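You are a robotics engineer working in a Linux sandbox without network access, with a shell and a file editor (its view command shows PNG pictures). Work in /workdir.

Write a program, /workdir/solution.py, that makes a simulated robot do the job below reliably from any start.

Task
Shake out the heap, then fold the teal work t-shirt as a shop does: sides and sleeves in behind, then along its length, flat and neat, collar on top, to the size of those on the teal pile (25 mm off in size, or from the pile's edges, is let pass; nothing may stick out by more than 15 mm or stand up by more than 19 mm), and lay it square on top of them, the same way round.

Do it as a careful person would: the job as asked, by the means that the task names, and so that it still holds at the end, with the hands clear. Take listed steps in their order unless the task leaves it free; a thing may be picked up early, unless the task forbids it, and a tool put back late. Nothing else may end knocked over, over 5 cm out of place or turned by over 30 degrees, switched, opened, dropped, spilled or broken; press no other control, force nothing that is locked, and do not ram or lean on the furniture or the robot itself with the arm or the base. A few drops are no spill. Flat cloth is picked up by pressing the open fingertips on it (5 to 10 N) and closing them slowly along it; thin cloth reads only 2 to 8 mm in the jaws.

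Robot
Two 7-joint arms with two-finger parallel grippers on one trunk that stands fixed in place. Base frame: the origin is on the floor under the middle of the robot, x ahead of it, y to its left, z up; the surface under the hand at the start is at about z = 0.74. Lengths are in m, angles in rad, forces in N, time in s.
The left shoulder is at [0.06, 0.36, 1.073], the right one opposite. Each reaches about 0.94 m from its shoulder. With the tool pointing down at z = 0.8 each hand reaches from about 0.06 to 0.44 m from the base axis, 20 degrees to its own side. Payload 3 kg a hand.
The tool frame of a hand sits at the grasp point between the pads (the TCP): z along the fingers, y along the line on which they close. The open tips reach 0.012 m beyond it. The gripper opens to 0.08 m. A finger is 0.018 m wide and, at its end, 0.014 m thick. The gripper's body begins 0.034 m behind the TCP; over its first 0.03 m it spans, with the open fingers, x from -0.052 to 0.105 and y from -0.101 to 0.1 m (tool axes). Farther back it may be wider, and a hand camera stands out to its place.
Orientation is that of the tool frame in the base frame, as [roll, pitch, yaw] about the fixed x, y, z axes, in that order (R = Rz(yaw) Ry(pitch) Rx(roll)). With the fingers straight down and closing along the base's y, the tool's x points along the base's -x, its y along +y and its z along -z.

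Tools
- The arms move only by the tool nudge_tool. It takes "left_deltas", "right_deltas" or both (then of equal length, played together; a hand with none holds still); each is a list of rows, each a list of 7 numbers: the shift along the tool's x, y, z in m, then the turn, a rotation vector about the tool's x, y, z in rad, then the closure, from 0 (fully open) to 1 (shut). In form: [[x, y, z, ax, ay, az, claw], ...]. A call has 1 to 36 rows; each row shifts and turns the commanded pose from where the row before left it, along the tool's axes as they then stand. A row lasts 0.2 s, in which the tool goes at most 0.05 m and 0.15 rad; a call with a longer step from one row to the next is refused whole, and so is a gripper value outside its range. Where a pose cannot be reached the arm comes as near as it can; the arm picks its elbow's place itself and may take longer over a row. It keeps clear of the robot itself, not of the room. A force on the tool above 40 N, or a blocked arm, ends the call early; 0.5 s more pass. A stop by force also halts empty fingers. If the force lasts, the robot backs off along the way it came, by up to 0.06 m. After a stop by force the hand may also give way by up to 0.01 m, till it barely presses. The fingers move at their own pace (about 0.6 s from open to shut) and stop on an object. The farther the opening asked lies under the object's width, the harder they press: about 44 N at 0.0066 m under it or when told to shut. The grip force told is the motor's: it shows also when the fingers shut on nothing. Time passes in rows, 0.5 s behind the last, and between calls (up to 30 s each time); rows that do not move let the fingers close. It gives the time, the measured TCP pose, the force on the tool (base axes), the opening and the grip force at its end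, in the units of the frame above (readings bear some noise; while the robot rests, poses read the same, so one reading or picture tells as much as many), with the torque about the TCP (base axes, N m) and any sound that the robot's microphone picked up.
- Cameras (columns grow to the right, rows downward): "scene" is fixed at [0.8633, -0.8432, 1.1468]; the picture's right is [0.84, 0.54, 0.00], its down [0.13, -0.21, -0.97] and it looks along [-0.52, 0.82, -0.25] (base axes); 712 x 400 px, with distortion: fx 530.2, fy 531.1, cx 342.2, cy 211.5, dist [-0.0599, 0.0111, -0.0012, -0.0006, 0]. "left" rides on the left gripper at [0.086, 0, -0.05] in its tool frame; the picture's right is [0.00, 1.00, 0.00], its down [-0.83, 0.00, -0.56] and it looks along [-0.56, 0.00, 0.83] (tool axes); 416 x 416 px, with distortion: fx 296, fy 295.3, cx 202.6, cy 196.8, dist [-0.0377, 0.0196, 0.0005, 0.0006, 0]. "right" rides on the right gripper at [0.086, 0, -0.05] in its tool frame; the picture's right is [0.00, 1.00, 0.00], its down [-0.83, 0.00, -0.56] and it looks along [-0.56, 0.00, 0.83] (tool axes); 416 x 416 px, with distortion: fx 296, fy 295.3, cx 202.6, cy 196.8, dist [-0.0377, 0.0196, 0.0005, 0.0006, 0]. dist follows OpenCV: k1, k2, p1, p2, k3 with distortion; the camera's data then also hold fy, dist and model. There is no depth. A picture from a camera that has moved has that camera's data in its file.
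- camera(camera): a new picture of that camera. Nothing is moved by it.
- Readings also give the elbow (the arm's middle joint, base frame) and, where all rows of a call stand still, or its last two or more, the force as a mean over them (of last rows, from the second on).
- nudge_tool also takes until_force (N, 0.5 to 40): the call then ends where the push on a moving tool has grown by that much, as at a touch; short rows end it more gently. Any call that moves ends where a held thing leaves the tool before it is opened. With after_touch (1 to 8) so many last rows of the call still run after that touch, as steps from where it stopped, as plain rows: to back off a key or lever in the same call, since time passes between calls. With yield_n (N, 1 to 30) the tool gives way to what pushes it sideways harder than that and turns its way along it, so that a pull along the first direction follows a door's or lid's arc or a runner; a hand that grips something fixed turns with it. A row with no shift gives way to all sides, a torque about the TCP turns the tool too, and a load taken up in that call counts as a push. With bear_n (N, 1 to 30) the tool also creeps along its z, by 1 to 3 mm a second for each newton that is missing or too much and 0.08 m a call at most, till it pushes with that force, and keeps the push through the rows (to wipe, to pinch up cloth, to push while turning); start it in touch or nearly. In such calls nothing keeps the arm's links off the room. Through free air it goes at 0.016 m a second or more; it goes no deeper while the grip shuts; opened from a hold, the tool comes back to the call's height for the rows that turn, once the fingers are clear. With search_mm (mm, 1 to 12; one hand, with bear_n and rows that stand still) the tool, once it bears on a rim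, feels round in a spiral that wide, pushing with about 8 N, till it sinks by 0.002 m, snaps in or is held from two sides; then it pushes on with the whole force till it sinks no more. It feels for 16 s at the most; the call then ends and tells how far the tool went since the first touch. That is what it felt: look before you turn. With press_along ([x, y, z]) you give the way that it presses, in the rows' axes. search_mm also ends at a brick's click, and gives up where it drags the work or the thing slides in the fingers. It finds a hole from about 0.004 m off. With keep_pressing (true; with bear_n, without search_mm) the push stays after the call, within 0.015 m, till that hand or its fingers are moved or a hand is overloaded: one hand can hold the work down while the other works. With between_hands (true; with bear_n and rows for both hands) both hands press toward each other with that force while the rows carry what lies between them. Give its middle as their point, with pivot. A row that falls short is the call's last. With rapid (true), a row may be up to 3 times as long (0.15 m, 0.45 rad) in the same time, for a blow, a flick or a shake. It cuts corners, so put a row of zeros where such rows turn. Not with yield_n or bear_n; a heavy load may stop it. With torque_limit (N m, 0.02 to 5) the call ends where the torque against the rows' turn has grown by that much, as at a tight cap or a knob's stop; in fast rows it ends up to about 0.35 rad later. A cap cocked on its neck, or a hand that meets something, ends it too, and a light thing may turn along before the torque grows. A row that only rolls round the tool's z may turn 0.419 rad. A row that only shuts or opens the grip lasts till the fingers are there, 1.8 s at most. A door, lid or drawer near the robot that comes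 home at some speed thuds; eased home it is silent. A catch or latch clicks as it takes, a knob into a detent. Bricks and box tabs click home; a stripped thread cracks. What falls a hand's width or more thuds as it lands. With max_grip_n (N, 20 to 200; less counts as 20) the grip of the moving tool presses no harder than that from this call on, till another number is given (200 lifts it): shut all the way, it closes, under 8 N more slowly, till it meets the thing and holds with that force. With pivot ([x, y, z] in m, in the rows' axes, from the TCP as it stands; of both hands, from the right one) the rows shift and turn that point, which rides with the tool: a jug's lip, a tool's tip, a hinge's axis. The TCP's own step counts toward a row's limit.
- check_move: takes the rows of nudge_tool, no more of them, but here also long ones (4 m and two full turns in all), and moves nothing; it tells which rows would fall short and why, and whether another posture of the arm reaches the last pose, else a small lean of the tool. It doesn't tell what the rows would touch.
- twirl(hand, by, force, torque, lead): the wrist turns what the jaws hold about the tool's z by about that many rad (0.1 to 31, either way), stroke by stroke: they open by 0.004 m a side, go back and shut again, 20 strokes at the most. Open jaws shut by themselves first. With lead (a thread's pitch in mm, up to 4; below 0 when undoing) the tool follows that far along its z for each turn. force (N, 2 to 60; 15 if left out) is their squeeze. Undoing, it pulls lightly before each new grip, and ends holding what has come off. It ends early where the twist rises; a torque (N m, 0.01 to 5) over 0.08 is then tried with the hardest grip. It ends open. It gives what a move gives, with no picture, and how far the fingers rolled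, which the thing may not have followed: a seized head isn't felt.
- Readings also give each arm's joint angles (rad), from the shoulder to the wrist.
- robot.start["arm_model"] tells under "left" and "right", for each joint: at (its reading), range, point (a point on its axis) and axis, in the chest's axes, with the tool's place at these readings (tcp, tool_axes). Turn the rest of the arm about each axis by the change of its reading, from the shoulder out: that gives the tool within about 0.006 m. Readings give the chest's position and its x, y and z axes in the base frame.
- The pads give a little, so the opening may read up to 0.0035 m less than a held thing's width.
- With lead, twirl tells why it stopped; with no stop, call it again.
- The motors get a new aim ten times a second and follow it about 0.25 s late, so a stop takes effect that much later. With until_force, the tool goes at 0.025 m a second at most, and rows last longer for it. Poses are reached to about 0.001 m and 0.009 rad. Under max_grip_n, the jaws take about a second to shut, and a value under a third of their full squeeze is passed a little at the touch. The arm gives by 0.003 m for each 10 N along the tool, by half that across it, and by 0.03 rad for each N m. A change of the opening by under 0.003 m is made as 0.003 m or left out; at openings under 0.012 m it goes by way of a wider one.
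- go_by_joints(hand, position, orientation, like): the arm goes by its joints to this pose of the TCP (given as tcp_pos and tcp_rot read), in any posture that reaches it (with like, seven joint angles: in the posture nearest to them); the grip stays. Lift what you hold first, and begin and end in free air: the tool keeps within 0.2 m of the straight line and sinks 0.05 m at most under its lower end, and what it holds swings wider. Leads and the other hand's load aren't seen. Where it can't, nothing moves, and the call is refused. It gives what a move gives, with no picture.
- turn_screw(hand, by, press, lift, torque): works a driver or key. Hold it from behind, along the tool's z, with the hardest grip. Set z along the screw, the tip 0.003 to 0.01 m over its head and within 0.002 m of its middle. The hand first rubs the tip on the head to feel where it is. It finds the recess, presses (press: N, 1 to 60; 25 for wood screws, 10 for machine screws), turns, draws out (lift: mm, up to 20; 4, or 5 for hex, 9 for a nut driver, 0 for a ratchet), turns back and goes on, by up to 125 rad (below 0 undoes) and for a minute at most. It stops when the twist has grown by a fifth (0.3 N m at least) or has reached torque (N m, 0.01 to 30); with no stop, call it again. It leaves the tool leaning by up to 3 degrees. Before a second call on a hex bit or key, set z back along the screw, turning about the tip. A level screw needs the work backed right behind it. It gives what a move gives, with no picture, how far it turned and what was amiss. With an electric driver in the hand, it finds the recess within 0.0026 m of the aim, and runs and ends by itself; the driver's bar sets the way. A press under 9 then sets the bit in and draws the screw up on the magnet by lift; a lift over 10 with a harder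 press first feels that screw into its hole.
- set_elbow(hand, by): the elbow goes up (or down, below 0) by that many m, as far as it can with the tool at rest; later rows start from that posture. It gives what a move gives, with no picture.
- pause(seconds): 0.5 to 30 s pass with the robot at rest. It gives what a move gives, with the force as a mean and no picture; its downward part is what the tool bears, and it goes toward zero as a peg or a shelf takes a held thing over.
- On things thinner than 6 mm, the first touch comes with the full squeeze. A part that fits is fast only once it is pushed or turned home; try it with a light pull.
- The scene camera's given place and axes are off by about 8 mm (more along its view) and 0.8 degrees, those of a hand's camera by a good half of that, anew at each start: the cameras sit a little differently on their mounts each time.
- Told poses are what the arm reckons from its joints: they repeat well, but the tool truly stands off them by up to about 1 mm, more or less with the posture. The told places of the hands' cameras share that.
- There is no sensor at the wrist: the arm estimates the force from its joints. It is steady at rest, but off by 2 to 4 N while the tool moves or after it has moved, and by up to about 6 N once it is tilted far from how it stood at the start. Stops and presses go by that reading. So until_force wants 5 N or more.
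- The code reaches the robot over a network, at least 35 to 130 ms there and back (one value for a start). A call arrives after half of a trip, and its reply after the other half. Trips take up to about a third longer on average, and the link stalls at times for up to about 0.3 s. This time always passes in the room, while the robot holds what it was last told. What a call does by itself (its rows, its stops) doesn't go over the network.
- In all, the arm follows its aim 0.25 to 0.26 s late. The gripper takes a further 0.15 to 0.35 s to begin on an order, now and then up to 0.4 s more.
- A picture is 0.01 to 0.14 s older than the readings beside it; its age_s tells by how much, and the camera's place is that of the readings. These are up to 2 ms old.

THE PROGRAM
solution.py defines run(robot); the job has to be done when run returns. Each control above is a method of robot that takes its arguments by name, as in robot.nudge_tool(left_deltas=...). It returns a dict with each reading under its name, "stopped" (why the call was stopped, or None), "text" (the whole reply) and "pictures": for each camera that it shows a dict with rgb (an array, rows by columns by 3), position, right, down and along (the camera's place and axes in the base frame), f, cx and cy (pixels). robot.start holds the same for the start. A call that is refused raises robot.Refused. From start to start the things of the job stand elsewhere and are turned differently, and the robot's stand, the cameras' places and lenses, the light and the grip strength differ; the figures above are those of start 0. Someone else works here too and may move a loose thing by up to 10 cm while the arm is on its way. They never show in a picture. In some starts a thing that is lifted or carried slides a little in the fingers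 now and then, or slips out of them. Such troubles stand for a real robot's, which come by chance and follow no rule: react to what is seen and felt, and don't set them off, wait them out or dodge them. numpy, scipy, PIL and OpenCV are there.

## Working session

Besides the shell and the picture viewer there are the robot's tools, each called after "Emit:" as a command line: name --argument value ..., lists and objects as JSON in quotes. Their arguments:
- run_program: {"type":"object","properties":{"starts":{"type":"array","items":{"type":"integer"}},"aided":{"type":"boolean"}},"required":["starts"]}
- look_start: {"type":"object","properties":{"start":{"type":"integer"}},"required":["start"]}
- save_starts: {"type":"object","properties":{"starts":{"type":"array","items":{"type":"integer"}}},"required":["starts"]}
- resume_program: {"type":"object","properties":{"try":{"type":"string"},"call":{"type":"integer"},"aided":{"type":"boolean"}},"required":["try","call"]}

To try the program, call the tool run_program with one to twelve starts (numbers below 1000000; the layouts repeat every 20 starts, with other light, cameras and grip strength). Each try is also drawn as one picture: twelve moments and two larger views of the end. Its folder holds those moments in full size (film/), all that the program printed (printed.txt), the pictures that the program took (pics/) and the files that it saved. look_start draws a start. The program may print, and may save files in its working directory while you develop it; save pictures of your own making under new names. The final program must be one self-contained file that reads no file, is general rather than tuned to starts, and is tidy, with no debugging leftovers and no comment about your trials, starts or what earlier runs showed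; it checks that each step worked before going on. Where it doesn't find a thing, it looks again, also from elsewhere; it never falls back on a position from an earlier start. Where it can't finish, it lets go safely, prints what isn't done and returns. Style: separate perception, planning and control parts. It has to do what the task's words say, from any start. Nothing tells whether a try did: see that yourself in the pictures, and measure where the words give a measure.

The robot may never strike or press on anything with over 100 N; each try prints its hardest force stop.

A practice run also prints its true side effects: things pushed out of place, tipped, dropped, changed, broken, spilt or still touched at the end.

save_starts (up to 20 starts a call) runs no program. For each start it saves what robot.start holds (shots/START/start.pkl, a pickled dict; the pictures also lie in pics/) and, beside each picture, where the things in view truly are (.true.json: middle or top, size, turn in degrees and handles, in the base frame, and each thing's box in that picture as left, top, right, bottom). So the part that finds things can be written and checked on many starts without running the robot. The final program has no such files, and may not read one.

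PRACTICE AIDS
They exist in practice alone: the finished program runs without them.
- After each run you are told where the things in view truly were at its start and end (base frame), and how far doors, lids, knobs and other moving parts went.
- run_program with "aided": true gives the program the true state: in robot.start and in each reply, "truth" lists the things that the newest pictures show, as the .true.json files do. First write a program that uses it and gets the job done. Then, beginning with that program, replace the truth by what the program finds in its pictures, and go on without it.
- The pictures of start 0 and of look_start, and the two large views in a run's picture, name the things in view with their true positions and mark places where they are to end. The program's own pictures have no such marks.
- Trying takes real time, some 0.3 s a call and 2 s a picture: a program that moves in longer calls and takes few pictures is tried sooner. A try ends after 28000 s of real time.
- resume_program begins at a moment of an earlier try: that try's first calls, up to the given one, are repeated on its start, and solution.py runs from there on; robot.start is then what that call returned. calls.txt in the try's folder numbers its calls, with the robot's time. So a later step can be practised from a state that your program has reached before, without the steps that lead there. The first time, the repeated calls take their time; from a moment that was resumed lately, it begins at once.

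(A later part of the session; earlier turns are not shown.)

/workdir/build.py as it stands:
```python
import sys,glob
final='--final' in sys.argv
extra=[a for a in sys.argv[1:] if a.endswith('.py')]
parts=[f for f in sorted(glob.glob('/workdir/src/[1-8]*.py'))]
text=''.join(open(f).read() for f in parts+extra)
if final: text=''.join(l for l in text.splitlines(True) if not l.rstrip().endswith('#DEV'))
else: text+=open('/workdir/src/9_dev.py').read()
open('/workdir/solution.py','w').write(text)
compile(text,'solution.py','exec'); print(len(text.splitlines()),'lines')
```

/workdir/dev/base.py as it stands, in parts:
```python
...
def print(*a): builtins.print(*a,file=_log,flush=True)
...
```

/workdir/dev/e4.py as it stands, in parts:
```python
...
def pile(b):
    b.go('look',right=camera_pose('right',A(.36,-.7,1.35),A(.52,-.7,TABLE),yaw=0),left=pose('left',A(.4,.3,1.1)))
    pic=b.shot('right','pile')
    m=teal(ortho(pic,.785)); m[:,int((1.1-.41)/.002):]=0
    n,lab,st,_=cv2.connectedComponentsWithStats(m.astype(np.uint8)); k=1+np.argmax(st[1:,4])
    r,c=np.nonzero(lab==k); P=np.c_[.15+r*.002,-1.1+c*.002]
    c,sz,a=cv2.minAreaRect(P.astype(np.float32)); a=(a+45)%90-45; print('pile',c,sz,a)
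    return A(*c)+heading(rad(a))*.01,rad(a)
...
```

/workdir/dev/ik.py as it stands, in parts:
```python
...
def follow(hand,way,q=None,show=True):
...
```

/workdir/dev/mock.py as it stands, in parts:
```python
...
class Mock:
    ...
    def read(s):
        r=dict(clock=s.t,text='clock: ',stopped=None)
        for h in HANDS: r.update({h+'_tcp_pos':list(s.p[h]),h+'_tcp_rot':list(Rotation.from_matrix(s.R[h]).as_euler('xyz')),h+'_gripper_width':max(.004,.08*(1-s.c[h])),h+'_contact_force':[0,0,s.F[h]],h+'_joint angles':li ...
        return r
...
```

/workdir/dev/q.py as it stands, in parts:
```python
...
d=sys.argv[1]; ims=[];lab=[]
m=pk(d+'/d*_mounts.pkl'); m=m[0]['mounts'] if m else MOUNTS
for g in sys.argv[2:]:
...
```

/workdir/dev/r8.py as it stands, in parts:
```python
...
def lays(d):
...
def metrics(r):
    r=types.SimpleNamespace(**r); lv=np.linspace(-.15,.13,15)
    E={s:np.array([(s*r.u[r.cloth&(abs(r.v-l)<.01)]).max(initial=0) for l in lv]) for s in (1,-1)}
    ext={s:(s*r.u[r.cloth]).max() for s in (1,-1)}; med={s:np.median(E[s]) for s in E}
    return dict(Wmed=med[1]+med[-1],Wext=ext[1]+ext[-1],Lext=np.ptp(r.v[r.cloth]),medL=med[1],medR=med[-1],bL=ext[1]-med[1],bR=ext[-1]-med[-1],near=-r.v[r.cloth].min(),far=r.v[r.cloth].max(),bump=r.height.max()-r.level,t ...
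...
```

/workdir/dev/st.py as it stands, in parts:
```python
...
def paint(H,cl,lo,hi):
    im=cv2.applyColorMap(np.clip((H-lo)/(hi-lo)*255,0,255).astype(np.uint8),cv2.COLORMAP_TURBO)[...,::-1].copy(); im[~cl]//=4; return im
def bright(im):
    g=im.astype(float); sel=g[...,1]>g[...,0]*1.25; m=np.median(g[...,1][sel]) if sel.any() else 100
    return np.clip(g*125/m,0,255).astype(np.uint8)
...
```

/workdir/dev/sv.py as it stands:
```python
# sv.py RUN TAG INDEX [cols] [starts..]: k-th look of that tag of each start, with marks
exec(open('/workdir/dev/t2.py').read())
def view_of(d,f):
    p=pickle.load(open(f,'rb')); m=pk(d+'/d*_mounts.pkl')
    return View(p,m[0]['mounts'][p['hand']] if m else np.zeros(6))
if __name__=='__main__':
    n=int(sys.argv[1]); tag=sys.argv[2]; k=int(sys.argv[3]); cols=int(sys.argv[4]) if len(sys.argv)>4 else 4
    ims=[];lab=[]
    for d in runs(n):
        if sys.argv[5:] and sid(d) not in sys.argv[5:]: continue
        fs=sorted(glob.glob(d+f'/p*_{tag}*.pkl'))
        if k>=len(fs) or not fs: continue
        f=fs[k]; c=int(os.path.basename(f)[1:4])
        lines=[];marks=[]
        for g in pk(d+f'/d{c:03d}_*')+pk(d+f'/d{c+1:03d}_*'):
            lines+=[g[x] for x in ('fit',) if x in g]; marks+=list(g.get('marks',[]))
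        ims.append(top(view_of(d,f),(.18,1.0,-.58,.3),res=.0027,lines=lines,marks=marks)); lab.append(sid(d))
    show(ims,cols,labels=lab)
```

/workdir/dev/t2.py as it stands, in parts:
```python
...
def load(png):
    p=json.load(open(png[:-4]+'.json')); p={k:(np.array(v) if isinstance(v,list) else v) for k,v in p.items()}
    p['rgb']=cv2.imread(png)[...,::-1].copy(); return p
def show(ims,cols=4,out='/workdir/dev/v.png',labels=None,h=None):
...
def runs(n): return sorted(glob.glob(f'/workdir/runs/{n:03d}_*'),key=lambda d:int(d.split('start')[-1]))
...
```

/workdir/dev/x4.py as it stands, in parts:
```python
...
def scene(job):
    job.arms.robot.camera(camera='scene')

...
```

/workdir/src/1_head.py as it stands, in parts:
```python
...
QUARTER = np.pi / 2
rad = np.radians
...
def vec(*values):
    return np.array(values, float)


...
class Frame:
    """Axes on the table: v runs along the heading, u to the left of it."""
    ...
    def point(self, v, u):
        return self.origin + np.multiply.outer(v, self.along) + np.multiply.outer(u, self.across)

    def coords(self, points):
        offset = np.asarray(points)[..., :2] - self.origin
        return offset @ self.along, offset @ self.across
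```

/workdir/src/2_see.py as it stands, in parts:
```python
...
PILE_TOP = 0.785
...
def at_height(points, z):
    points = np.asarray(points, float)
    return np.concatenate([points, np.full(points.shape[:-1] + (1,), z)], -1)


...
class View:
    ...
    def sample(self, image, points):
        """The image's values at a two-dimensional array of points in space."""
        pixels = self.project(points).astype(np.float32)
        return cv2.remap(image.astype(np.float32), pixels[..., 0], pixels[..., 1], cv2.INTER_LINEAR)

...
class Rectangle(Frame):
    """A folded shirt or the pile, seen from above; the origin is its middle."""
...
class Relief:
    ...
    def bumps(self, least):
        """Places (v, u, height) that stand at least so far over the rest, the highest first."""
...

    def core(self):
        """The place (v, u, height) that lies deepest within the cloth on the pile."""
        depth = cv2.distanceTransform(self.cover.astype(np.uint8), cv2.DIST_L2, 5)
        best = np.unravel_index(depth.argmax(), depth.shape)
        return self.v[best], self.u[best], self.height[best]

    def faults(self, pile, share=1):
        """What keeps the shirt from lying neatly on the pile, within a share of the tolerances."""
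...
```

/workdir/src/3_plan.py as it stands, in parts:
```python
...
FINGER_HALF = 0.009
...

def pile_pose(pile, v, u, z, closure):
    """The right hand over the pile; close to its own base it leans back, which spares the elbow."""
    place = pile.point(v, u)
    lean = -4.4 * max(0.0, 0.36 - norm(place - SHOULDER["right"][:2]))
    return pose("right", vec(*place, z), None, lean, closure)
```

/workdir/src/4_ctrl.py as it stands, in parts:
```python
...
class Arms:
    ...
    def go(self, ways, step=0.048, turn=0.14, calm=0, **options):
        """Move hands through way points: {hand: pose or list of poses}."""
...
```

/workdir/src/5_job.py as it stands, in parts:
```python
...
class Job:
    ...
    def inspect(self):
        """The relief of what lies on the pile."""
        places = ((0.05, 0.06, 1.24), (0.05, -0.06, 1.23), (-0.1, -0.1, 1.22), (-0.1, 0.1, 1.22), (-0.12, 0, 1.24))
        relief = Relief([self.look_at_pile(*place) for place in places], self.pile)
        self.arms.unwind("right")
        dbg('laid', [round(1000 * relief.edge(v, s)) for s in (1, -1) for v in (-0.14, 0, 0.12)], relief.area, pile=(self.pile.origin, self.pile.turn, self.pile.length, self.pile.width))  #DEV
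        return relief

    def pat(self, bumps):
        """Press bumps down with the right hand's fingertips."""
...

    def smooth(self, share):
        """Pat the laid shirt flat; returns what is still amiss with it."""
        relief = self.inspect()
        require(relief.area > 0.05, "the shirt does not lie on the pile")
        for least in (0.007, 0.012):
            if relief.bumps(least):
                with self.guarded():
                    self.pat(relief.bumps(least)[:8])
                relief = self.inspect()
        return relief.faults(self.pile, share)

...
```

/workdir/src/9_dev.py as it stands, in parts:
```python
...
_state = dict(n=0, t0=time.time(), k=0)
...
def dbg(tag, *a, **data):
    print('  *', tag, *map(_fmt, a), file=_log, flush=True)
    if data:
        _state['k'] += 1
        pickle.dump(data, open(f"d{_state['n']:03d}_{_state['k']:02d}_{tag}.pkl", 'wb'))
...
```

```bash
cd /workdir; cat > dev/r9.py <<'E'
# r9.py RUNS: flat lay versus outcome
exec(open('/workdir/dev/r8.py').read().split("if __name__=='__main__':\n  for n")[0])
for n in sys.argv[1].split(','):
    for d in runs(int(n)):
        log=open(d+'/log.txt').read().splitlines(); Ls=lays(d); k=0; B=[];E=[]
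        for i,l in enumerate(log):
            if '* body' in l: B.append([float(x) for x in re.findall(r'-?[\d.]+',l)])
            if '* edges' in l: E.append(eval(l.split('edges')[1]))
            if '* shirt' in l: pile=[float(x) for x in re.findall(r'-?[\d.]+',l)]
            if '* packet' in l: pkt=[float(x) for x in re.findall(r'-?[\d.]+',l)]; pl=pile
            if '* faults' in l:
                m=metrics(Ls[k]['last']); k+=1; b=B[-3]; f=Frame(b[:2],rad(b[2])); c=f.point(-.6,0)
                print(sid(d),'hem',np.round(b[:2],3),'turn %4.1f'%b[2],'len %.3f'%b[3],'collar y %.3f'%c[1],'| L',E[-3][0][:4],'R',E[-3][1][:4],'pile',np.round(pl[:3],3),'hold %.0f %.0f'%(1000*(pkt[4]/2-pkt[5]),1000*(pkt[4]/2+pkt[6])),'|',*[f'{q}={1000*m[q]:.0f}' for q in ('Wmed','Wext','bL','bR')])
E
python3 dev/r9.py 39,41
```

```text
100 hem [ 0.881 -0.065] turn  8.9 len 0.673 collar y -0.158 | L [302, 310, 286, 258] R [283, 275, 259, 242] pile [ 0.484 -0.456 10.892] hold 50 60 | Wmed=274 Wext=294 bL=10 bR=10
102 hem [ 0.879 -0.063] turn  7.9 len 0.671 collar y -0.145 | L [296, 310, 285, 256] R [294, 284, 264, 245] pile [ 0.48  -0.451 14.142] hold 60 60 | Wmed=272 Wext=290 bL=8 bR=10
103 hem [ 0.889 -0.06 ] turn  7.8 len 0.681 collar y -0.141 | L [301, 349, 327, 300] R [294, 282, 266, 248] pile [ 0.494 -0.45  11.519] hold 50 60 | Wmed=268 Wext=282 bL=10 bR=4
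104 hem [ 0.877 -0.064] turn  7.6 len 0.671 collar y -0.143 | L [295, 354, 337, 304] R [298, 290, 266, 249] pile [ 0.477 -0.438 11.899] hold 60 60 | Wmed=266 Wext=274 bL=6 bR=2
105 hem [ 0.887 -0.063] turn  7.1 len 0.675 collar y -0.137 | L [305, 304, 281, 271] R [293, 283, 263, 245] pile [ 0.475 -0.443 13.977] hold 60 60 | Wmed=264 Wext=270 bL=4 bR=2
106 hem [ 0.888 -0.068] turn  6.1 len 0.675 collar y -0.132 | L [309, 299, 278, 251] R [289, 294, 269, 249] pile [ 0.475 -0.446 13.623] hold 60 60 | Wmed=262 Wext=286 bL=22 bR=2
107 hem [ 0.888 -0.061] turn  9.3 len 0.682 collar y -0.158 | L [298, 316, 287, 261] R [292, 280, 262, 244] pile [ 0.47  -0.442 12.223] hold 60 60 | Wmed=272 Wext=300 bL=14 bR=14
107 hem [ 0.886 -0.057] turn  6.1 len 0.653 collar y -0.121 | L [317, 316, 283, 257] R [254, 275, 262, 248] pile [ 0.471 -0.431 13.795] hold 60 60 | Wmed=264 Wext=278 bL=12 bR=2
109 hem [ 0.88  -0.033] turn 14.5 len 0.675 collar y -0.183 | L [272, 336, 325, 285] R [275, 263, 248, 232] pile [ 0.483 -0.465 10.989] hold 45 60 | Wmed=318 Wext=362 bL=36 bR=8
109 hem [ 0.889 -0.064] turn  6.7 len 0.677 collar y -0.134 | L [306, 302, 279, 251] R [292, 287, 265, 247] pile [ 0.476 -0.434 11.373] hold 60 60 | Wmed=260 Wext=280 bL=18 bR=2
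110 hem [ 0.887 -0.057] turn  9.3 len 0.682 collar y -0.154 | L [292, 341, 330, 286] R [287, 275, 257, 237] pile [ 0.475 -0.455 12.174] hold 60 60 | Wmed=274 Wext=294 bL=12 bR=8
111 hem [ 0.883 -0.065] turn  9.0 len 0.682 collar y -0.159 | L [293, 347, 325, 301] R [285, 274, 257, 240] pile [ 0.478 -0.461 13.653] hold 61 61 | Wmed=268 Wext=276 bL=4 bR=4
112 hem [ 0.89  -0.061] turn 11.7 len 0.677 collar y -0.182 | L [287, 318, 295, 266] R [287, 275, 258, 239] pile [ 0.492 -0.497 12.166] hold 20 60 | Wmed=306 Wext=342 bL=18 bR=18
112 hem [ 0.884 -0.06 ] turn  6.7 len 0.669 collar y -0.130 | L [274, 325, 318, 317] R [289, 283, 265, 248] pile [ 0.478 -0.446 11.763] hold 60 60 | Wmed=292 Wext=308 bL=6 bR=10
113 hem [ 0.885 -0.067] turn  6.7 len 0.682 collar y -0.137 | L [297, 341, 328, 300] R [295, 283, 266, 248] pile [ 0.479 -0.446 12.089] hold 60 60 | Wmed=286 Wext=302 bL=12 bR=4
113 hem [ 0.889 -0.074] turn  6.5 len 0.683 collar y -0.142 | L [296, 346, 334, 302] R [296, 285, 264, 244] pile [ 0.481 -0.459 11.955] hold 60 60 | Wmed=288 Wext=310 bL=8 bR=14
114 hem [ 0.879 -0.066] turn  8.7 len 0.674 collar y -0.157 | L [293, 334, 323, 300] R [292, 282, 266, 249] pile [ 0.511 -0.464 13.5  ] hold 35 60 | Wmed=282 Wext=300 bL=12 bR=6
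114 hem [ 0.882 -0.058] turn  8.3 len 0.675 collar y -0.145 | L [309, 315, 285, 258] R [291, 282, 263, 244] pile [ 0.502 -0.453 12.765] hold 51 61 | Wmed=272 Wext=284 bL=6 bR=6
115 hem [ 0.888 -0.066] turn  6.7 len 0.673 collar y -0.136 | L [302, 296, 270, 250] R [290, 281, 264, 245] pile [ 0.478 -0.442 11.923] hold 60 60 | Wmed=282 Wext=284 bL=0 bR=2
116 hem [ 0.879 -0.069] turn  8.2 len 0.666 collar y -0.154 | L [268, 342, 311, 276] R [286, 279, 261, 244] pile [ 0.483 -0.444 10.61 ] hold 60 60 | Wmed=272 Wext=288 bL=6 bR=10
117 hem [ 0.878 -0.066] turn  7.0 len 0.669 collar y -0.139 | L [275, 338, 323, 298] R [289, 285, 269, 250] pile [ 0.479 -0.45  11.202] hold 60 60 | Wmed=274 Wext=292 bL=16 bR=2
117 hem [ 0.886 -0.06 ] turn  6.8 len 0.671 collar y -0.131 | L [279, 306, 306, 263] R [291, 282, 264, 244] pile [ 0.476 -0.437 11.35 ] hold 60 60 | Wmed=280 Wext=296 bL=6 bR=10
118 hem [ 0.885 -0.054] turn 10.1 len 0.679 collar y -0.159 | L [282, 321, 317, 294] R [288, 279, 262, 244] pile [ 0.471 -0.463 12.636] hold 60 60 | Wmed=274 Wext=296 bL=16 bR=6
118 hem [ 0.884 -0.076] turn  7.5 len 0.677 collar y -0.154 | L [279, 314, 313, 274] R [291, 284, 267, 247] pile [ 0.468 -0.464 11.409] hold 60 60 | Wmed=288 Wext=300 bL=4 bR=8
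119 hem [ 0.882 -0.063] turn  8.7 len 0.673 collar y -0.154 | L [288, 320, 311, 297] R [260, 268, 273, 276] pile [ 0.489 -0.496 14.057] hold 30 60 | Wmed=302 Wext=326 bL=16 bR=8
119 hem [ 0.882 -0.067] turn  7.9 len 0.671 collar y -0.149 | L [310, 304, 279, 251] R [292, 282, 263, 246] pile [ 0.482 -0.457 13.858] hold 59 59 | Wmed=278 Wext=288 bL=0 bR=10
120 hem [ 0.885 -0.067] turn  7.6 len 0.671 collar y -0.147 | L [284, 347, 330, 293] R [279, 285, 283, 281] pile [ 0.486 -0.465 10.593] hold 45 60 | Wmed=296 Wext=312 bL=8 bR=8
121 hem [ 0.878 -0.049] turn 11.1 len 0.674 collar y -0.164 | L [268, 312, 301, 275] R [285, 274, 259, 242] pile [ 0.482 -0.454 11.502] hold 59 59 | Wmed=272 Wext=292 bL=4 bR=16
121 hem [ 0.88  -0.057] turn  7.5 len 0.680 collar y -0.135 | L [305, 316, 289, 285] R [291, 281, 266, 246] pile [ 0.478 -0.448 13.624] hold 60 60 | Wmed=284 Wext=294 bL=8 bR=2
122 hem [ 0.878 -0.057] turn  6.7 len 0.668 collar y -0.127 | L [273, 340, 326, 304] R [289, 282, 264, 246] pile [ 0.48  -0.436 13.719] hold 60 60 | Wmed=270 Wext=284 bL=10 bR=4
123 hem [ 0.884 -0.062] turn  8.7 len 0.679 collar y -0.152 | L [300, 316, 288, 258] R [291, 281, 264, 245] pile [ 0.494 -0.45  11.108] hold 55 60 | Wmed=274 Wext=298 bL=12 bR=12
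```

```bash
cd /workdir; cat > dev/r10.py <<'E'
# r10.py RUN start.lay ...: before and after patting
exec(open('/workdir/dev/r8.py').read().split("if __name__=='__main__':\n  for n")[0])
import types
ims=[];lab=[]
for a in sys.argv[1:]:
    n,s,k=a.split('.'); d=[d for d in runs(int(n)) if sid(d)==s][0]; l=lays(d)[int(k)]
    F=sorted(glob.glob(d+'/p*_inspect_right.pkl')); L=pk(d+'/d*_laid.pkl'); log=open(d+'/log.txt').read().splitlines()
    j=-1;kk=-1;idx=[];pats=[]
    for t in log:
        if '* packet' in t: kk+=1; on=True
        if '* laid' in t:
            j+=1
            if kk==int(k) and on: idx.append(j)
        if '* pat ' in t and kk==int(k): pats+=eval(t.split('pat')[1])
        if '* faults' in t: on=False
    print(a,pats)
    for key,j in (('first',idx[0]),('last',idx[-1])):
        r=types.SimpleNamespace(**l[key]); p=Rectangle(*r.pile); v=view_of(d,F[5*j+1])
        rgb=v.sample(v.rgb,np.dstack([p.point(r.v,r.u),PILE_TOP+np.where(r.cloth,r.height,.01)]))
        for im in (bright(rgb),paint(r.height,r.cloth,0,.05)):
            im=cv2.resize(im,None,fx=1.5,fy=1.5); px=lambda v,u:(int((u+.21)*750),int((v+.25)*750)); cv2.rectangle(im,px(-p.length/2,-p.width/2),px(p.length/2,p.width/2),(255,255,255),1); ims.append(im); lab.append(f'{a} {key}')
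            if key=='first':
                for q in pats: cv2.circle(im,px(q[0]/1000,q[1]/1000),3,(255,0,255),-1)
show(ims,4,labels=lab)
E
python3 dev/r10.py 41.117.0 41.118.0 41.121.0 41.113.0
```

```text
41.117.0 [[-132, 120, 45], [108, 120, 43], [-82, 120, 38], [58, 124, 37], [-32, 120, 37], [-8, -128, 37], [-58, -128, 35], [22, 32, 35]]
41.118.0 [[-144, 112, 47], [100, 122, 42], [50, 124, 42], [58, 24, 38], [-164, -124, 37], [66, -26, 35], [-94, 122, 34], [-44, 122, 33]]
41.121.0 [[-160, -124, 42], [-144, 122, 42], [64, 48, 40], [82, 96, 39], [20, 24, 37], [32, -126, 36], [-94, 124, 35]]
41.113.0 [[-146, 118, 46], [-168, -128, 42], [124, 112, 41], [-96, 118, 37], [74, 120, 36], [-84, -112, 34], [-16, 118, 32]]
```

View /workdir/dev/v.png

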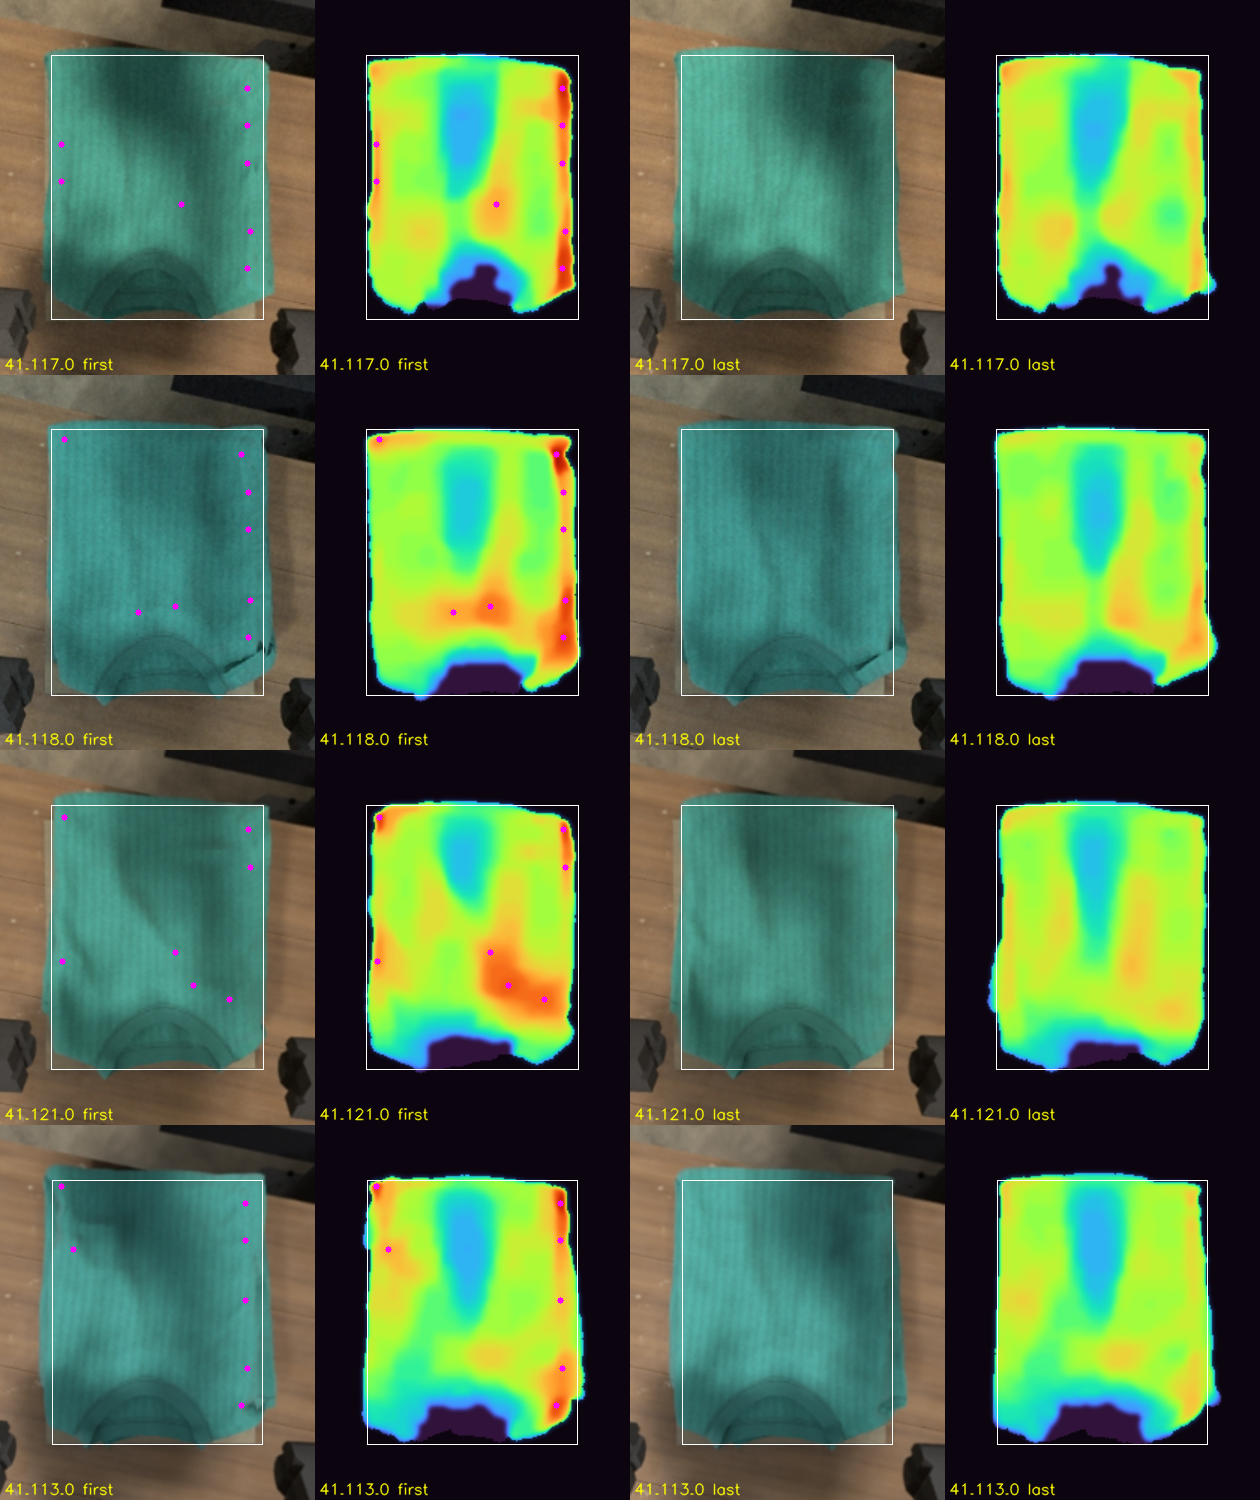

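```bash
cd /workdir; ls -t dev/*.py | head -30; cat dev/t40.py | head -40; grep -l "resume\|start\['clock'\]\|start\[\"clock\"\]" dev/*.py | head; head -5 runs/041_start113/calls.txt; grep -n -E "\* (faults|laid|pat )" -B1 runs/041_start113/log.txt | cut -c1-150 | head -30; ls runs | grep -v start | head; ls runs | awk -F_ '{print $1}' | uniq -c | tail -30
```

```text
dev/r10.py
dev/r9.py
dev/r8.py
dev/mock.py
dev/r7.py
dev/t40.py
dev/v39.py
dev/z.py
dev/r5.py
dev/v38.py
dev/e34.py
dev/tp.py
dev/e33.py
dev/e33_base.py
dev/r6.py
dev/v32.py
dev/r4.py
dev/r3.py
dev/r2.py
dev/r1.py
dev/h1.py
dev/v31.py
dev/g4.py
dev/st2.py
dev/st.py
dev/g3.py
dev/g2.py
dev/g1.py
dev/v30.py
dev/f3.py
def run(robot):
    job = Job(robot); arms = job.arms
    def reset():
        for hand in HANDS:
            with contextlib.suppress(Trouble): arms.go({hand: parked(hand)}, slack=1)
        for hand in HANDS: arms.unwind(hand)
    def lay(u, share, turn=12):
        dbg('=== LAY', u, share, turn); CARRY_SWING['right'] = share
        pile = Rectangle(BESIDE.point(0, u), rad(turn), .352, .274); packet = Rectangle((.578, -.124), rad(8), .366, .277); holds = packet_holds(packet, pile)
        job.carry([carrying_poses(packet, -0.016, holds, 1.0), carrying_poses(packet, -0.016, holds, 0.86)])
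        lift = [carrying_poses(packet, v, holds, TABLE + up) for v, up in ((0, 0.27), (0.03, packet.length + 0.09))]
        track = [carrying_poses(pile, v, holds, z) for v, z in laying_track(pile, packet.length)]
        job.carry(lift + track[:1], calm=SWING_ROWS); job.carry(track[1:], step=0.03); arms.let_go(HANDS)
    def guard(f):
        try: f()
        except Trouble as t: dbg('TROUBLE', t)
    def leave(): arms.go({"left": [shifted(arms.here("left"), 0.12, 0.08, 0.03), parked("left")]}); arms.unwind("right")
    for u, share, turn in ((-0.02, 0.5, 12), (-0.035, 0.5, 10), (-0.01, 0.5, 15), (0.02, 0.5, 12), (-0.012, 1, 12), (-0.016, 1, 13), (-0.02, 1, 12)):
        reset(); guard(lambda: lay(u, share, turn)); guard(leave); arms.part()
    reset(); dbg('=== STUCK A')
    guard(lambda: lay(-0.012, 1)); guard(lambda: arms.go({"right": [shifted(arms.here("right"), 0.1, -0.03, 0.08), pose("right", vec(0.55, -0.62, 1.1))]}, slack=1))
    arms.part(); reset(); dbg('=== STUCK B')
    arms.go({"left": camera_pose("left", vec(0.40, 0.02, 1.42), vec(0.64, -0.08, TABLE), 0), "right": pose("right", vec(0.51, -0.097, 0.86))})
    guard(lambda: arms.go({"right": [pose("right", vec(0.528, 0.004, 1.0)), pose("right", vec(0.52, -0.14, 1.6), lean=rad(80))]}, calm=7))
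    arms.part(); reset()
1 2.5 s nudge_tool
2 2.6 s camera
3 2.7 s camera
4 8.6 s nudge_tool
5 8.7 s camera
351-    r p=[ 0.425 -0.457  1.165] F=[-0.1, 1.2, 0.2] w=0.0801 q=[-0.2, -0.4, 0.0, 2.2, -0.1, 1.6, -0.4]
352:  * laid [128, 144, 148, 142, 142, 146] 0.089
353:  * pat [[-146, 118, 46], [-168, -128, 42], [124, 112, 41], [-96, 118, 37], [74, 120, 36], [-84, -112, 34], [-16, 118, 32]]
--
404-  * neckline 0.997
405:  * laid [130, 144, 154, 136, 142, 146] 0.089
406:  * faults [ 16.      6.746   7.694 -16.306  -2.306  24.619   8.16 ]
--
428-  * neckline 0.994
429:  * laid [130, 144, 154, 136, 142, 146] 0.089
--
463-  * neckline 0.942
464:  * laid [0, 0, 0, 0, 0, 0] 0.000
--
899-  * neckline 0.986
900:  * laid [142, 142, 148, 130, 140, 134] 0.090
901:  * pat [[-152, -120, 45], [-86, -104, 42], [-152, 126, 41], [-40, -126, 38], [52, -130, 38], [-82, 130, 37], [116, 140, 36], [64, 136, 36]]
--
959-    r p=[ 0.428 -0.47   1.164] F=[1.2, 0.2, 1.4] w=0.0801 q=[-0.2, -0.3, 0.0, 2.2, -0.1, 1.6, -0.4]
960:  * laid [142, 142, 152, 136, 148, 136] 0.091
961:  * pat [[-146, -118, 35], [-80, -112, 35]]
--
992-  * neckline 0.985
993:  * laid [142, 144, 152, 140, 148, 136] 0.091
994:  * faults [ 10.     16.746  -0.306 -14.306  15.694  23.154  10.505]
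     12 012
      1 013
      1 014
      1 015
      1 016
      1 017
      1 018
      1 019
      1 020
      1 021
      1 022
      1 023
      1 024
      1 025
      1 026
      1 027
      1 028
      1 029
     12 030
     12 031
     12 032
      1 033
      1 034
      1 035
      1 036
      1 037
     12 038
     12 039
      1 040
     12 041
```

```bash
cd /workdir; cat dev/e34.py; head -30 dev/e33_base.py; sed -n '395,408p' runs/041_start113/log.txt | cut -c1-150; grep -n -E "^#(16[0-9]|17[0-9])" runs/041_start113/log.txt | cut -c1-80; sed -n '160,175p' runs/041_start113/calls.txt; grep -o "real=[0-9]*" runs/034*/log.txt | tail -1
```

```text
def run(robot):
    job, strip, end, edges = setup(robot); arms = job.arms
    holds = {h: edges[h] - SIDE[h] * V['grip'] for h in HANDS}; length = SHIRT_LENGTH + end
    arms.pinch(carrying_poses(strip, end - 0.012, holds, TABLE + 0.014), strip.point(end - 0.2, 0), NARROW_OPENING)
    job.lay_on_pile(holds, length, [carrying_poses(strip, end - back, holds, TABLE + up) for back, up in ((0.01, 0.1), (0.0, 0.27), (-0.03, length + 0.09))])
    for k in range(2):
        b = report(job).bumps(0.007)[:6]; print(np.round(np.array(b) * 1000).astype(int).tolist())
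        job.pat(b)
    report(job)
def setup(robot):
    job = Job(robot)
    job.arms.mounts = {'left': vec(-0.00013031, -0.00121509, -0.0023542, 0.0060863, -0.00483328, 0.00245722), 'right': vec(0.00420982, 0.00038297, 0.01249993, -0.00285248, -0.00395357, -0.00593615)}
    dbg('mounts', mounts=job.arms.mounts)
    job.pile = Rectangle((0.48333592, -0.43380835), 0.176508, 0.35056, 0.27967)
    return job, Frame((0.886, -0.058), rad(9.72)), -0.316, {'left': 0.141, 'right': -0.131}
def probe(job, tag=''):
    a = job.arms; r = a.robot.camera(camera='scene'); t = [q for q in r['truth'] if 'work' in q['name']][0]
    l, rr = a.place('left'), a.place('right'); f = Frame((l + rr)[:2] / 2, angle((l - rr)[:2]) - QUARTER)
    P = np.array(t['own_corners'] + [t['neck']]); v, u = f.coords(P)
    print(tag, 't=%.1f' % a.readings.get('clock', 0), 'u', np.round(u * 1000).astype(int).tolist(), 'v', np.round(v * 1000).astype(int).tolist(), 'z', np.round((P[:, 2] - TABLE) * 1000).astype(int).tolist())
def report(job):
    r = job.inspect(); t = [q for q in job.arms.readings['truth'] if 'work' in q['name']][0]
    lv = (-.14, -.05, .04, .12)
    print('L', [int(1000 * r.edge(l, 1)) for l in lv], 'R', [int(1000 * r.edge(l, -1)) for l in lv], 'near', round(1000 * r.near_end()), 'far', int(1000 * r.v[r.cloth].max()), 'h', np.round(1000 * np.percentile(r.height[r.raised], [50, 99.5, 100])),
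          'top', round(t['top_z'] * 1000 - 785), np.round(1000 * np.array(job.pile.coords(np.array(t['own_corners']))).T).astype(int).tolist())
    return r
#157 camera right
#158 look_at_pile<inspect t=384.2 real=1922  
    l p=[0.4   0.099 1.25 ] F=[1.5, 0.4, -2.7] w=0.0497 q=[-0.1, -0.5, 0.6, 2.0, 0.3, 1.6, -0.2] 
    r p=[ 0.424 -0.373  1.142] F=[0.5, 0.8, 1.0] w=0.0801 q=[-0.2, -0.4, 0.3, 2.3, -0.2, 1.6, -0.1]
#159 camera right
#160 look_at_pile<inspect t=386.0 real=1923  
    l p=[0.4   0.101 1.25 ] F=[1.0, -0.6, -3.2] w=0.0497 q=[-0.1, -0.5, 0.6, 2.0, 0.3, 1.6, -0.2] 
    r p=[ 0.425 -0.456  1.165] F=[1.6, 0.6, 0.3] w=0.0801 q=[-0.2, -0.4, 0.1, 2.2, -0.1, 1.6, -0.4]
#161 camera right
  * neckline 0.997
  * laid [130, 144, 154, 136, 142, 146] 0.089
  * faults [ 16.      6.746   7.694 -16.306  -2.306  24.619   8.16 ]
  * FAULTS [something sticks out]
#162 look_at_pile<inspect t=390.9 real=1929  
400:#160 look_at_pile<inspect t=386.0 real=1923  
403:#161 camera right
408:#162 look_at_pile<inspect t=390.9 real=1929  
411:#163 camera right
412:#164 look_at_pile<inspect t=393.0 real=1930  
415:#165 camera right
416:#166 look_at_pile<inspect t=395.1 real=1932  
419:#167 camera right
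420:#168 look_at_pile<inspect t=397.4 real=1934  
423:#169 camera right
424:#170 look_at_pile<inspect t=399.2 real=1935  
427:#171 camera right
430:#172 pinch<clear_board t=404.3 real=1944  
432:#173 touch_down<pinch t=405.7 real=1956  
434:#174 pinch<clear_board t=411.3 real=2000  
436:#175 set_aside<clear_board t=418.1 real=2045  
439:#176 set_aside<clear_board t=425.2 real=2094  
441:#177 let_go<set_aside t=428.0 real=2116  
443:#178 look_at_pile<inspect t=431.2 real=2118  
446:#179 camera right
160 386.0 s nudge_tool
161 386.1 s camera
162 390.9 s nudge_tool
163 391.0 s camera
164 393.0 s nudge_tool
165 393.1 s camera
166 395.1 s nudge_tool
167 395.2 s camera
168 397.4 s nudge_tool
169 397.5 s camera
170 399.2 s nudge_tool
171 399.3 s camera
172 404.3 s nudge_tool
173 405.7 s nudge_tool
174 411.3 s nudge_tool
175 418.1 s nudge_tool
real=290
```

```bash
cd /workdir; python3 - <<'E'
def sub(path, pairs):
    t=open(path).read()
    for a,b,*n in pairs:
        assert t.count(a)==(n[0] if n else 1),(path,a,t.count(a))
        t=t.replace(a,b)
    open(path,'w').write(t)
sub('src/2_see.py',[
("""    def core(self):
""","""    def bulges(self, pile, least):
        \"\"\"Places (v, u, line) where a side lies at least so far beyond the line that it should follow.\"\"\"
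        levels, found = np.arange(-0.16, 0.165, 0.01), []
        for side in (1, -1):
            edge = np.array([(side * self.u[self.cloth & (abs(self.v - v) < 0.006)]).max(initial=0) for v in levels])
            line = np.clip(np.median(edge), pile.width / 2 - 0.006, pile.width / 2 + 0.002)
            while edge.max() > line + least:
                v = levels[edge > edge.max() - 0.001][0]
                found.append((v, side * edge.max(), side * line))
                edge[abs(levels - v) < 0.035] = 0
        return found

    def core(self):
"""),])
sub('src/3_plan.py',[
("def pile_pose(pile, v, u, z, closure):","def pile_pose(pile, v, u, z, closure, yaw=None):"),
("""vec(*place, z), None, lean, closure)""","""vec(*place, z), yaw, lean, closure)"""),
])
sub('src/5_job.py',[
("""    def smooth(self, share):
""","""    def tuck(self, bulges):
        \"\"\"Push cloth that sticks out at the sides back in with the flat of the right hand's fingers.\"\"\"
        arms, low, high = self.arms, PILE_TOP + T['z'], PILE_TOP + 0.075
        dbg('tuck', np.round(1000 * np.array(bulges)).astype(int).tolist())  #DEV

        def beside(v, u, gap, z):
            return pile_pose(self.pile, v, u + np.sign(u) * (FINGER_HALF + gap), z, T['open'], self.pile.turn + QUARTER)

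        for v, u, line in sorted(bulges, key=angle):
            arms.go({"right": [beside(v, u, 0.012, z) for z in (high, high, low)]})
            arms.go({"right": beside(v, line, -T['over'], low)}, step=0.008)
            arms.go({"right": [beside(v, u, 0.012, z) for z in (low, high)]})

    def smooth(self, share):
"""),
("def run(robot):","T = dict(z=0.02, open=0.8, over=0.004)\n\n\ndef run(robot):"),
])
E
cat > dev/mk42.py <<'E'
# mk42.py RUNDIR LAIDINDEX BODYFILE -> dev/e42.py
import sys,glob,pickle,numpy as np
d=sys.argv[1]; m=pickle.load(open(glob.glob(d+'/d*_mounts.pkl')[0],'rb'))['mounts']; p=pickle.load(open(sorted(glob.glob(d+'/d*_laid.pkl'))[int(sys.argv[2])],'rb'))['pile']
open('/workdir/dev/e42.py','w').write(f'''
def setup(robot):
    _state['cap'] = 5000
    job = Job(robot); job.arms.mounts = {{h: vec(*x) for h, x in {({h:list(map(float,x)) for h,x in m.items()})}.items()}}
    dbg('mounts', mounts=job.arms.mounts)
    job.pile = Rectangle({list(map(float,p[0]))}, {float(p[1])}, {float(p[2])}, {float(p[3])})
    return job
def report(job):
    r = job.inspect(); lv = np.arange(-.16, .165, .02)
    for s in (1, -1): print('L' if s > 0 else 'R', *[int(1000 * (s * r.u[r.cloth & (abs(r.v - l) < .006)]).max(initial=0)) for l in lv])
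    print('   h', np.round(1000 * np.percentile(r.height[r.raised], [50, 99.5, 100])), r.faults(job.pile), flush=True)
    return r
'''+open(sys.argv[3]).read())
E
cat > dev/b42.py <<'E'
def run(robot):
    job = setup(robot)
    r = report(job)
    for k in range(2):
        b = r.bulges(job.pile, 0.005); print('tuck', np.round(np.array(b) * 1000).astype(int).tolist())
        if b: job.tuck(b); r = report(job)
        b = r.bumps(0.011); print('pat', np.round(np.array(b) * 1000).astype(int).tolist())
        if b: job.pat(b); r = report(job)
E
python3 dev/mk42.py runs/041_start113 1 dev/b42.py && python3 build.py dev/e42.py && python3 dev/mock.py runs/041_start113
```

```text
1539 lines
L 124 126 128 126 132 136 138 140 142 144 146 146 148 148 146 128 102
R 137 139 143 145 141 135 137 139 141 139 141 143 145 145 145 147 135
   h [25. 40. 46.] ['something stands up']
tuck [[80, 148, 138], [30, 146, 138], [120, 146, 138], [130, -148, -142]]
L 130 130 130 132 136 136 138 140 144 144 146 144 148 152 156 128 100
R 137 135 137 137 137 137 139 139 141 141 141 143 145 145 145 145 135
   h [25. 32. 33.] ['something sticks out']
pat []
tuck [[110, 156, 138], [30, 146, 138], [70, 146, 138], [80, -146, -140], [120, -146, -140]]
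L 130 130 130 132 136 138 138 142 144 146 146 148 148 152 156 128 100
R 137 135 137 137 137 137 139 139 141 141 141 141 145 145 145 145 135
   h [25. 32. 34.] []
pat []
clock 65.40000000000002
```

Emit:
resume_program --try "041_start113" --call 161 --aided true

```text
start 113: the program ran to its end; ended at 437 s after 38 calls; force stops 0; side effects: tee board was pushed out of place; picture: runs/042_start113/film.png
truly, at the start (base frame, m): teal work t-shirt middle [0.531, -0.265, 0.781], its own corners (two of the hem, then the upper outer ends) [[0.626, -0.252, 0.749], [0.523, -0.287, 0.741], [0.617, -0.158, 0.748], [0.606, -0.329, 0.741]], the middle of its top edge [0.425, -0.231, 0.744], 12% lying open; folded teal t-shirt middle [0.528, -0.678, 0.778], turned -92.0 degrees; folded teal t-shirt middle [0.533, -0.689, 0.758], turned -94.0 degrees; laundry board middle [0.528, -0.684, 0.744], turned -93.0 degrees
truly, at the end (base frame, m): teal work t-shirt middle [0.462, -0.456, 0.799], its own corners (two of the hem, then the upper outer ends) [[0.587, -0.315, 0.796], [0.614, -0.545, 0.796], [0.564, -0.521, 0.794], [0.534, -0.382, 0.8]], the middle of its top edge [0.644, -0.429, 0.79], 31% lying open; laundry board middle [0.485, -0.449, 0.744], turned -78.0 degrees
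L 130 130 130 132 136 136 138 140 144 146 148 148 150 152 156 128 102
R 137 133 135 135 137 137 137 139 141 139 141 143 145 145 145 145 135
   h [25. 32. 34.] []
tuck [[110, 156, 138], [40, 148, 138], [0, 144, 138], [70, -146, -140], [110, -146, -140], [150, -146, -140]]
L 128 130 130 132 136 136 134 130 130 132 134 138 132 130 134 122 100
R 139 135 135 135 137 139 139 139 139 139 139 141 141 143 143 143 127
   h [25. 34. 35.] []
pat []
tuck []
pat []
```

```bash
cd /workdir; python3 - <<'E'
import json,glob
for f in sorted(glob.glob('shots/0/pics/*right.true.json'))+sorted(glob.glob('shots/0/pics/*scene.true.json')):
    print(f); 
    t=json.load(open(f))
    for q in (t if isinstance(t,list) else t.get('things',t)): print('  ',q)
E
cat > dev/r11.py <<'E'
exec(open('/workdir/dev/st.py').read().split("if __name__=='__main__':\n    n=")[0])
T={'112':(0.523,-0.676,-91),'113':(0.528,-0.678,-92),'114':(0.513,-0.711,-107),'115':(0.474,-0.72,-89),'116':(0.528,-0.682,-90),'117':(0.508,-0.745,-80)}
ims=[];lab=[]
for d in runs(41):
    if sid(d) not in T: continue
    l=[x for x in open(d+'/log.txt') if 'pile size' in x][0]; q=[float(x) for x in re.findall(r'-?[\d.]+',l)]; p=Rectangle(q[:2],rad(q[2]),q[3],q[4]); t=T[sid(d)]
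    f=Frame(t[:2],rad(t[2]+90)); print(sid(d),q,np.round(1000*np.array(p.coords(f.origin))),np.degrees(f.turn-p.turn))
    v=view_of(d,sorted(glob.glob(d+'/p*_measure_pile_right.pkl'))[0]); V_,U_=np.meshgrid(np.arange(-.25,.25,.001),np.arange(-.21,.21,.001),indexing='ij')
    im=bright(v.sample(v.rgb,at_height(f.point(V_,U_),0.78))); cv2.rectangle(im,(210-143,250-186),(210+143,250+186),(255,255,255),1); ims.append(im); lab.append(sid(d))
show(ims,3,labels=lab)
E
python3 dev/r11.py
```

```text
shots/0/pics/000_right.true.json
   {'name': 'teal work t-shirt', 'centre': [0.519, -0.235, 0.781], 'corners': [[0.622, -0.306, 0.749], [0.584, -0.15, 0.798], [0.419, -0.171, 0.748], [0.443, -0.364, 0.749]], 'top_z': 0.871, 'own_corners': [[0.424, -0.248, 0.749], [0.527, -0.213, 0.741], [0.433, -0.342, 0.748], [0.444, -0.171, 0.741]], 'lies_open': 0.12, 'neck': [0.625, -0.269, 0.744], 'box': [293, 57, 425, 243]}
   {'name': 'folded teal t-shirt', 'centre': [0.501, -0.737, 0.778], 'size': [0.286, 0.372, 0.02], 'yaw': -94.0, 'tilt': 0, 'foot_top_z': [0.769, 0.788], 'box': [-19, -24, 122, 237]}
   {'name': 'folded teal t-shirt', 'centre': [0.506, -0.751, 0.758], 'size': [0.286, 0.372, 0.02], 'yaw': -97.0, 'tilt': 0, 'foot_top_z': [0.745, 0.771], 'box': [86, -24, 111, 126]}
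   {'name': 'laundry board', 'centre': [0.501, -0.743, 0.744], 'size': [0.31, 0.37, 0.009], 'yaw': -95.0, 'tilt': 0, 'foot_top_z': [0.74, 0.749], 'box': [40, -24, 133, 235]}
shots/0/pics/000_scene.true.json
   {'name': 'teal work t-shirt', 'centre': [0.519, -0.235, 0.781], 'corners': [[0.622, -0.306, 0.749], [0.584, -0.15, 0.798], [0.419, -0.171, 0.748], [0.443, -0.364, 0.749]], 'top_z': 0.871, 'own_corners': [[0.424, -0.248, 0.749], [0.527, -0.213, 0.741], [0.433, -0.342, 0.748], [0.444, -0.171, 0.741]], 'lies_open': 0.12, 'neck': [0.625, -0.269, 0.744], 'box': [278, 272, 448, 408]}
   {'name': 'folded teal t-shirt', 'centre': [0.501, -0.737, 0.778], 'size': [0.286, 0.372, 0.02], 'yaw': -94.0, 'tilt': 0, 'foot_top_z': [0.769, 0.788], 'box': [43, 414, 91, 427]}
   {'name': 'folded teal t-shirt', 'centre': [0.506, -0.751, 0.758], 'size': [0.286, 0.372, 0.02], 'yaw': -97.0, 'tilt': 0, 'foot_top_z': [0.745, 0.771]}
   {'name': 'laundry board', 'centre': [0.501, -0.743, 0.744], 'size': [0.31, 0.37, 0.009], 'yaw': -95.0, 'tilt': 0, 'foot_top_z': [0.74, 0.749]}
112 [0.516, -0.68, 0.0, 0.356, 0.284] [7. 4.] -1.0
113 [0.521, -0.683, -0.807, 0.353, 0.281] [7. 5.] -1.193
114 [0.506, -0.714, -16.164, 0.354, 0.283] [6. 5.] -0.8359999999999995
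115 [0.469, -0.72, 0.0, 0.35, 0.28] [5. 0.] 1.0
116 [0.523, -0.684, -1.591, 0.35, 0.281] [5. 2.] 1.591
117 [0.503, -0.751, 10.305, 0.352, 0.281] [6. 5.] -0.3050000000000001
```

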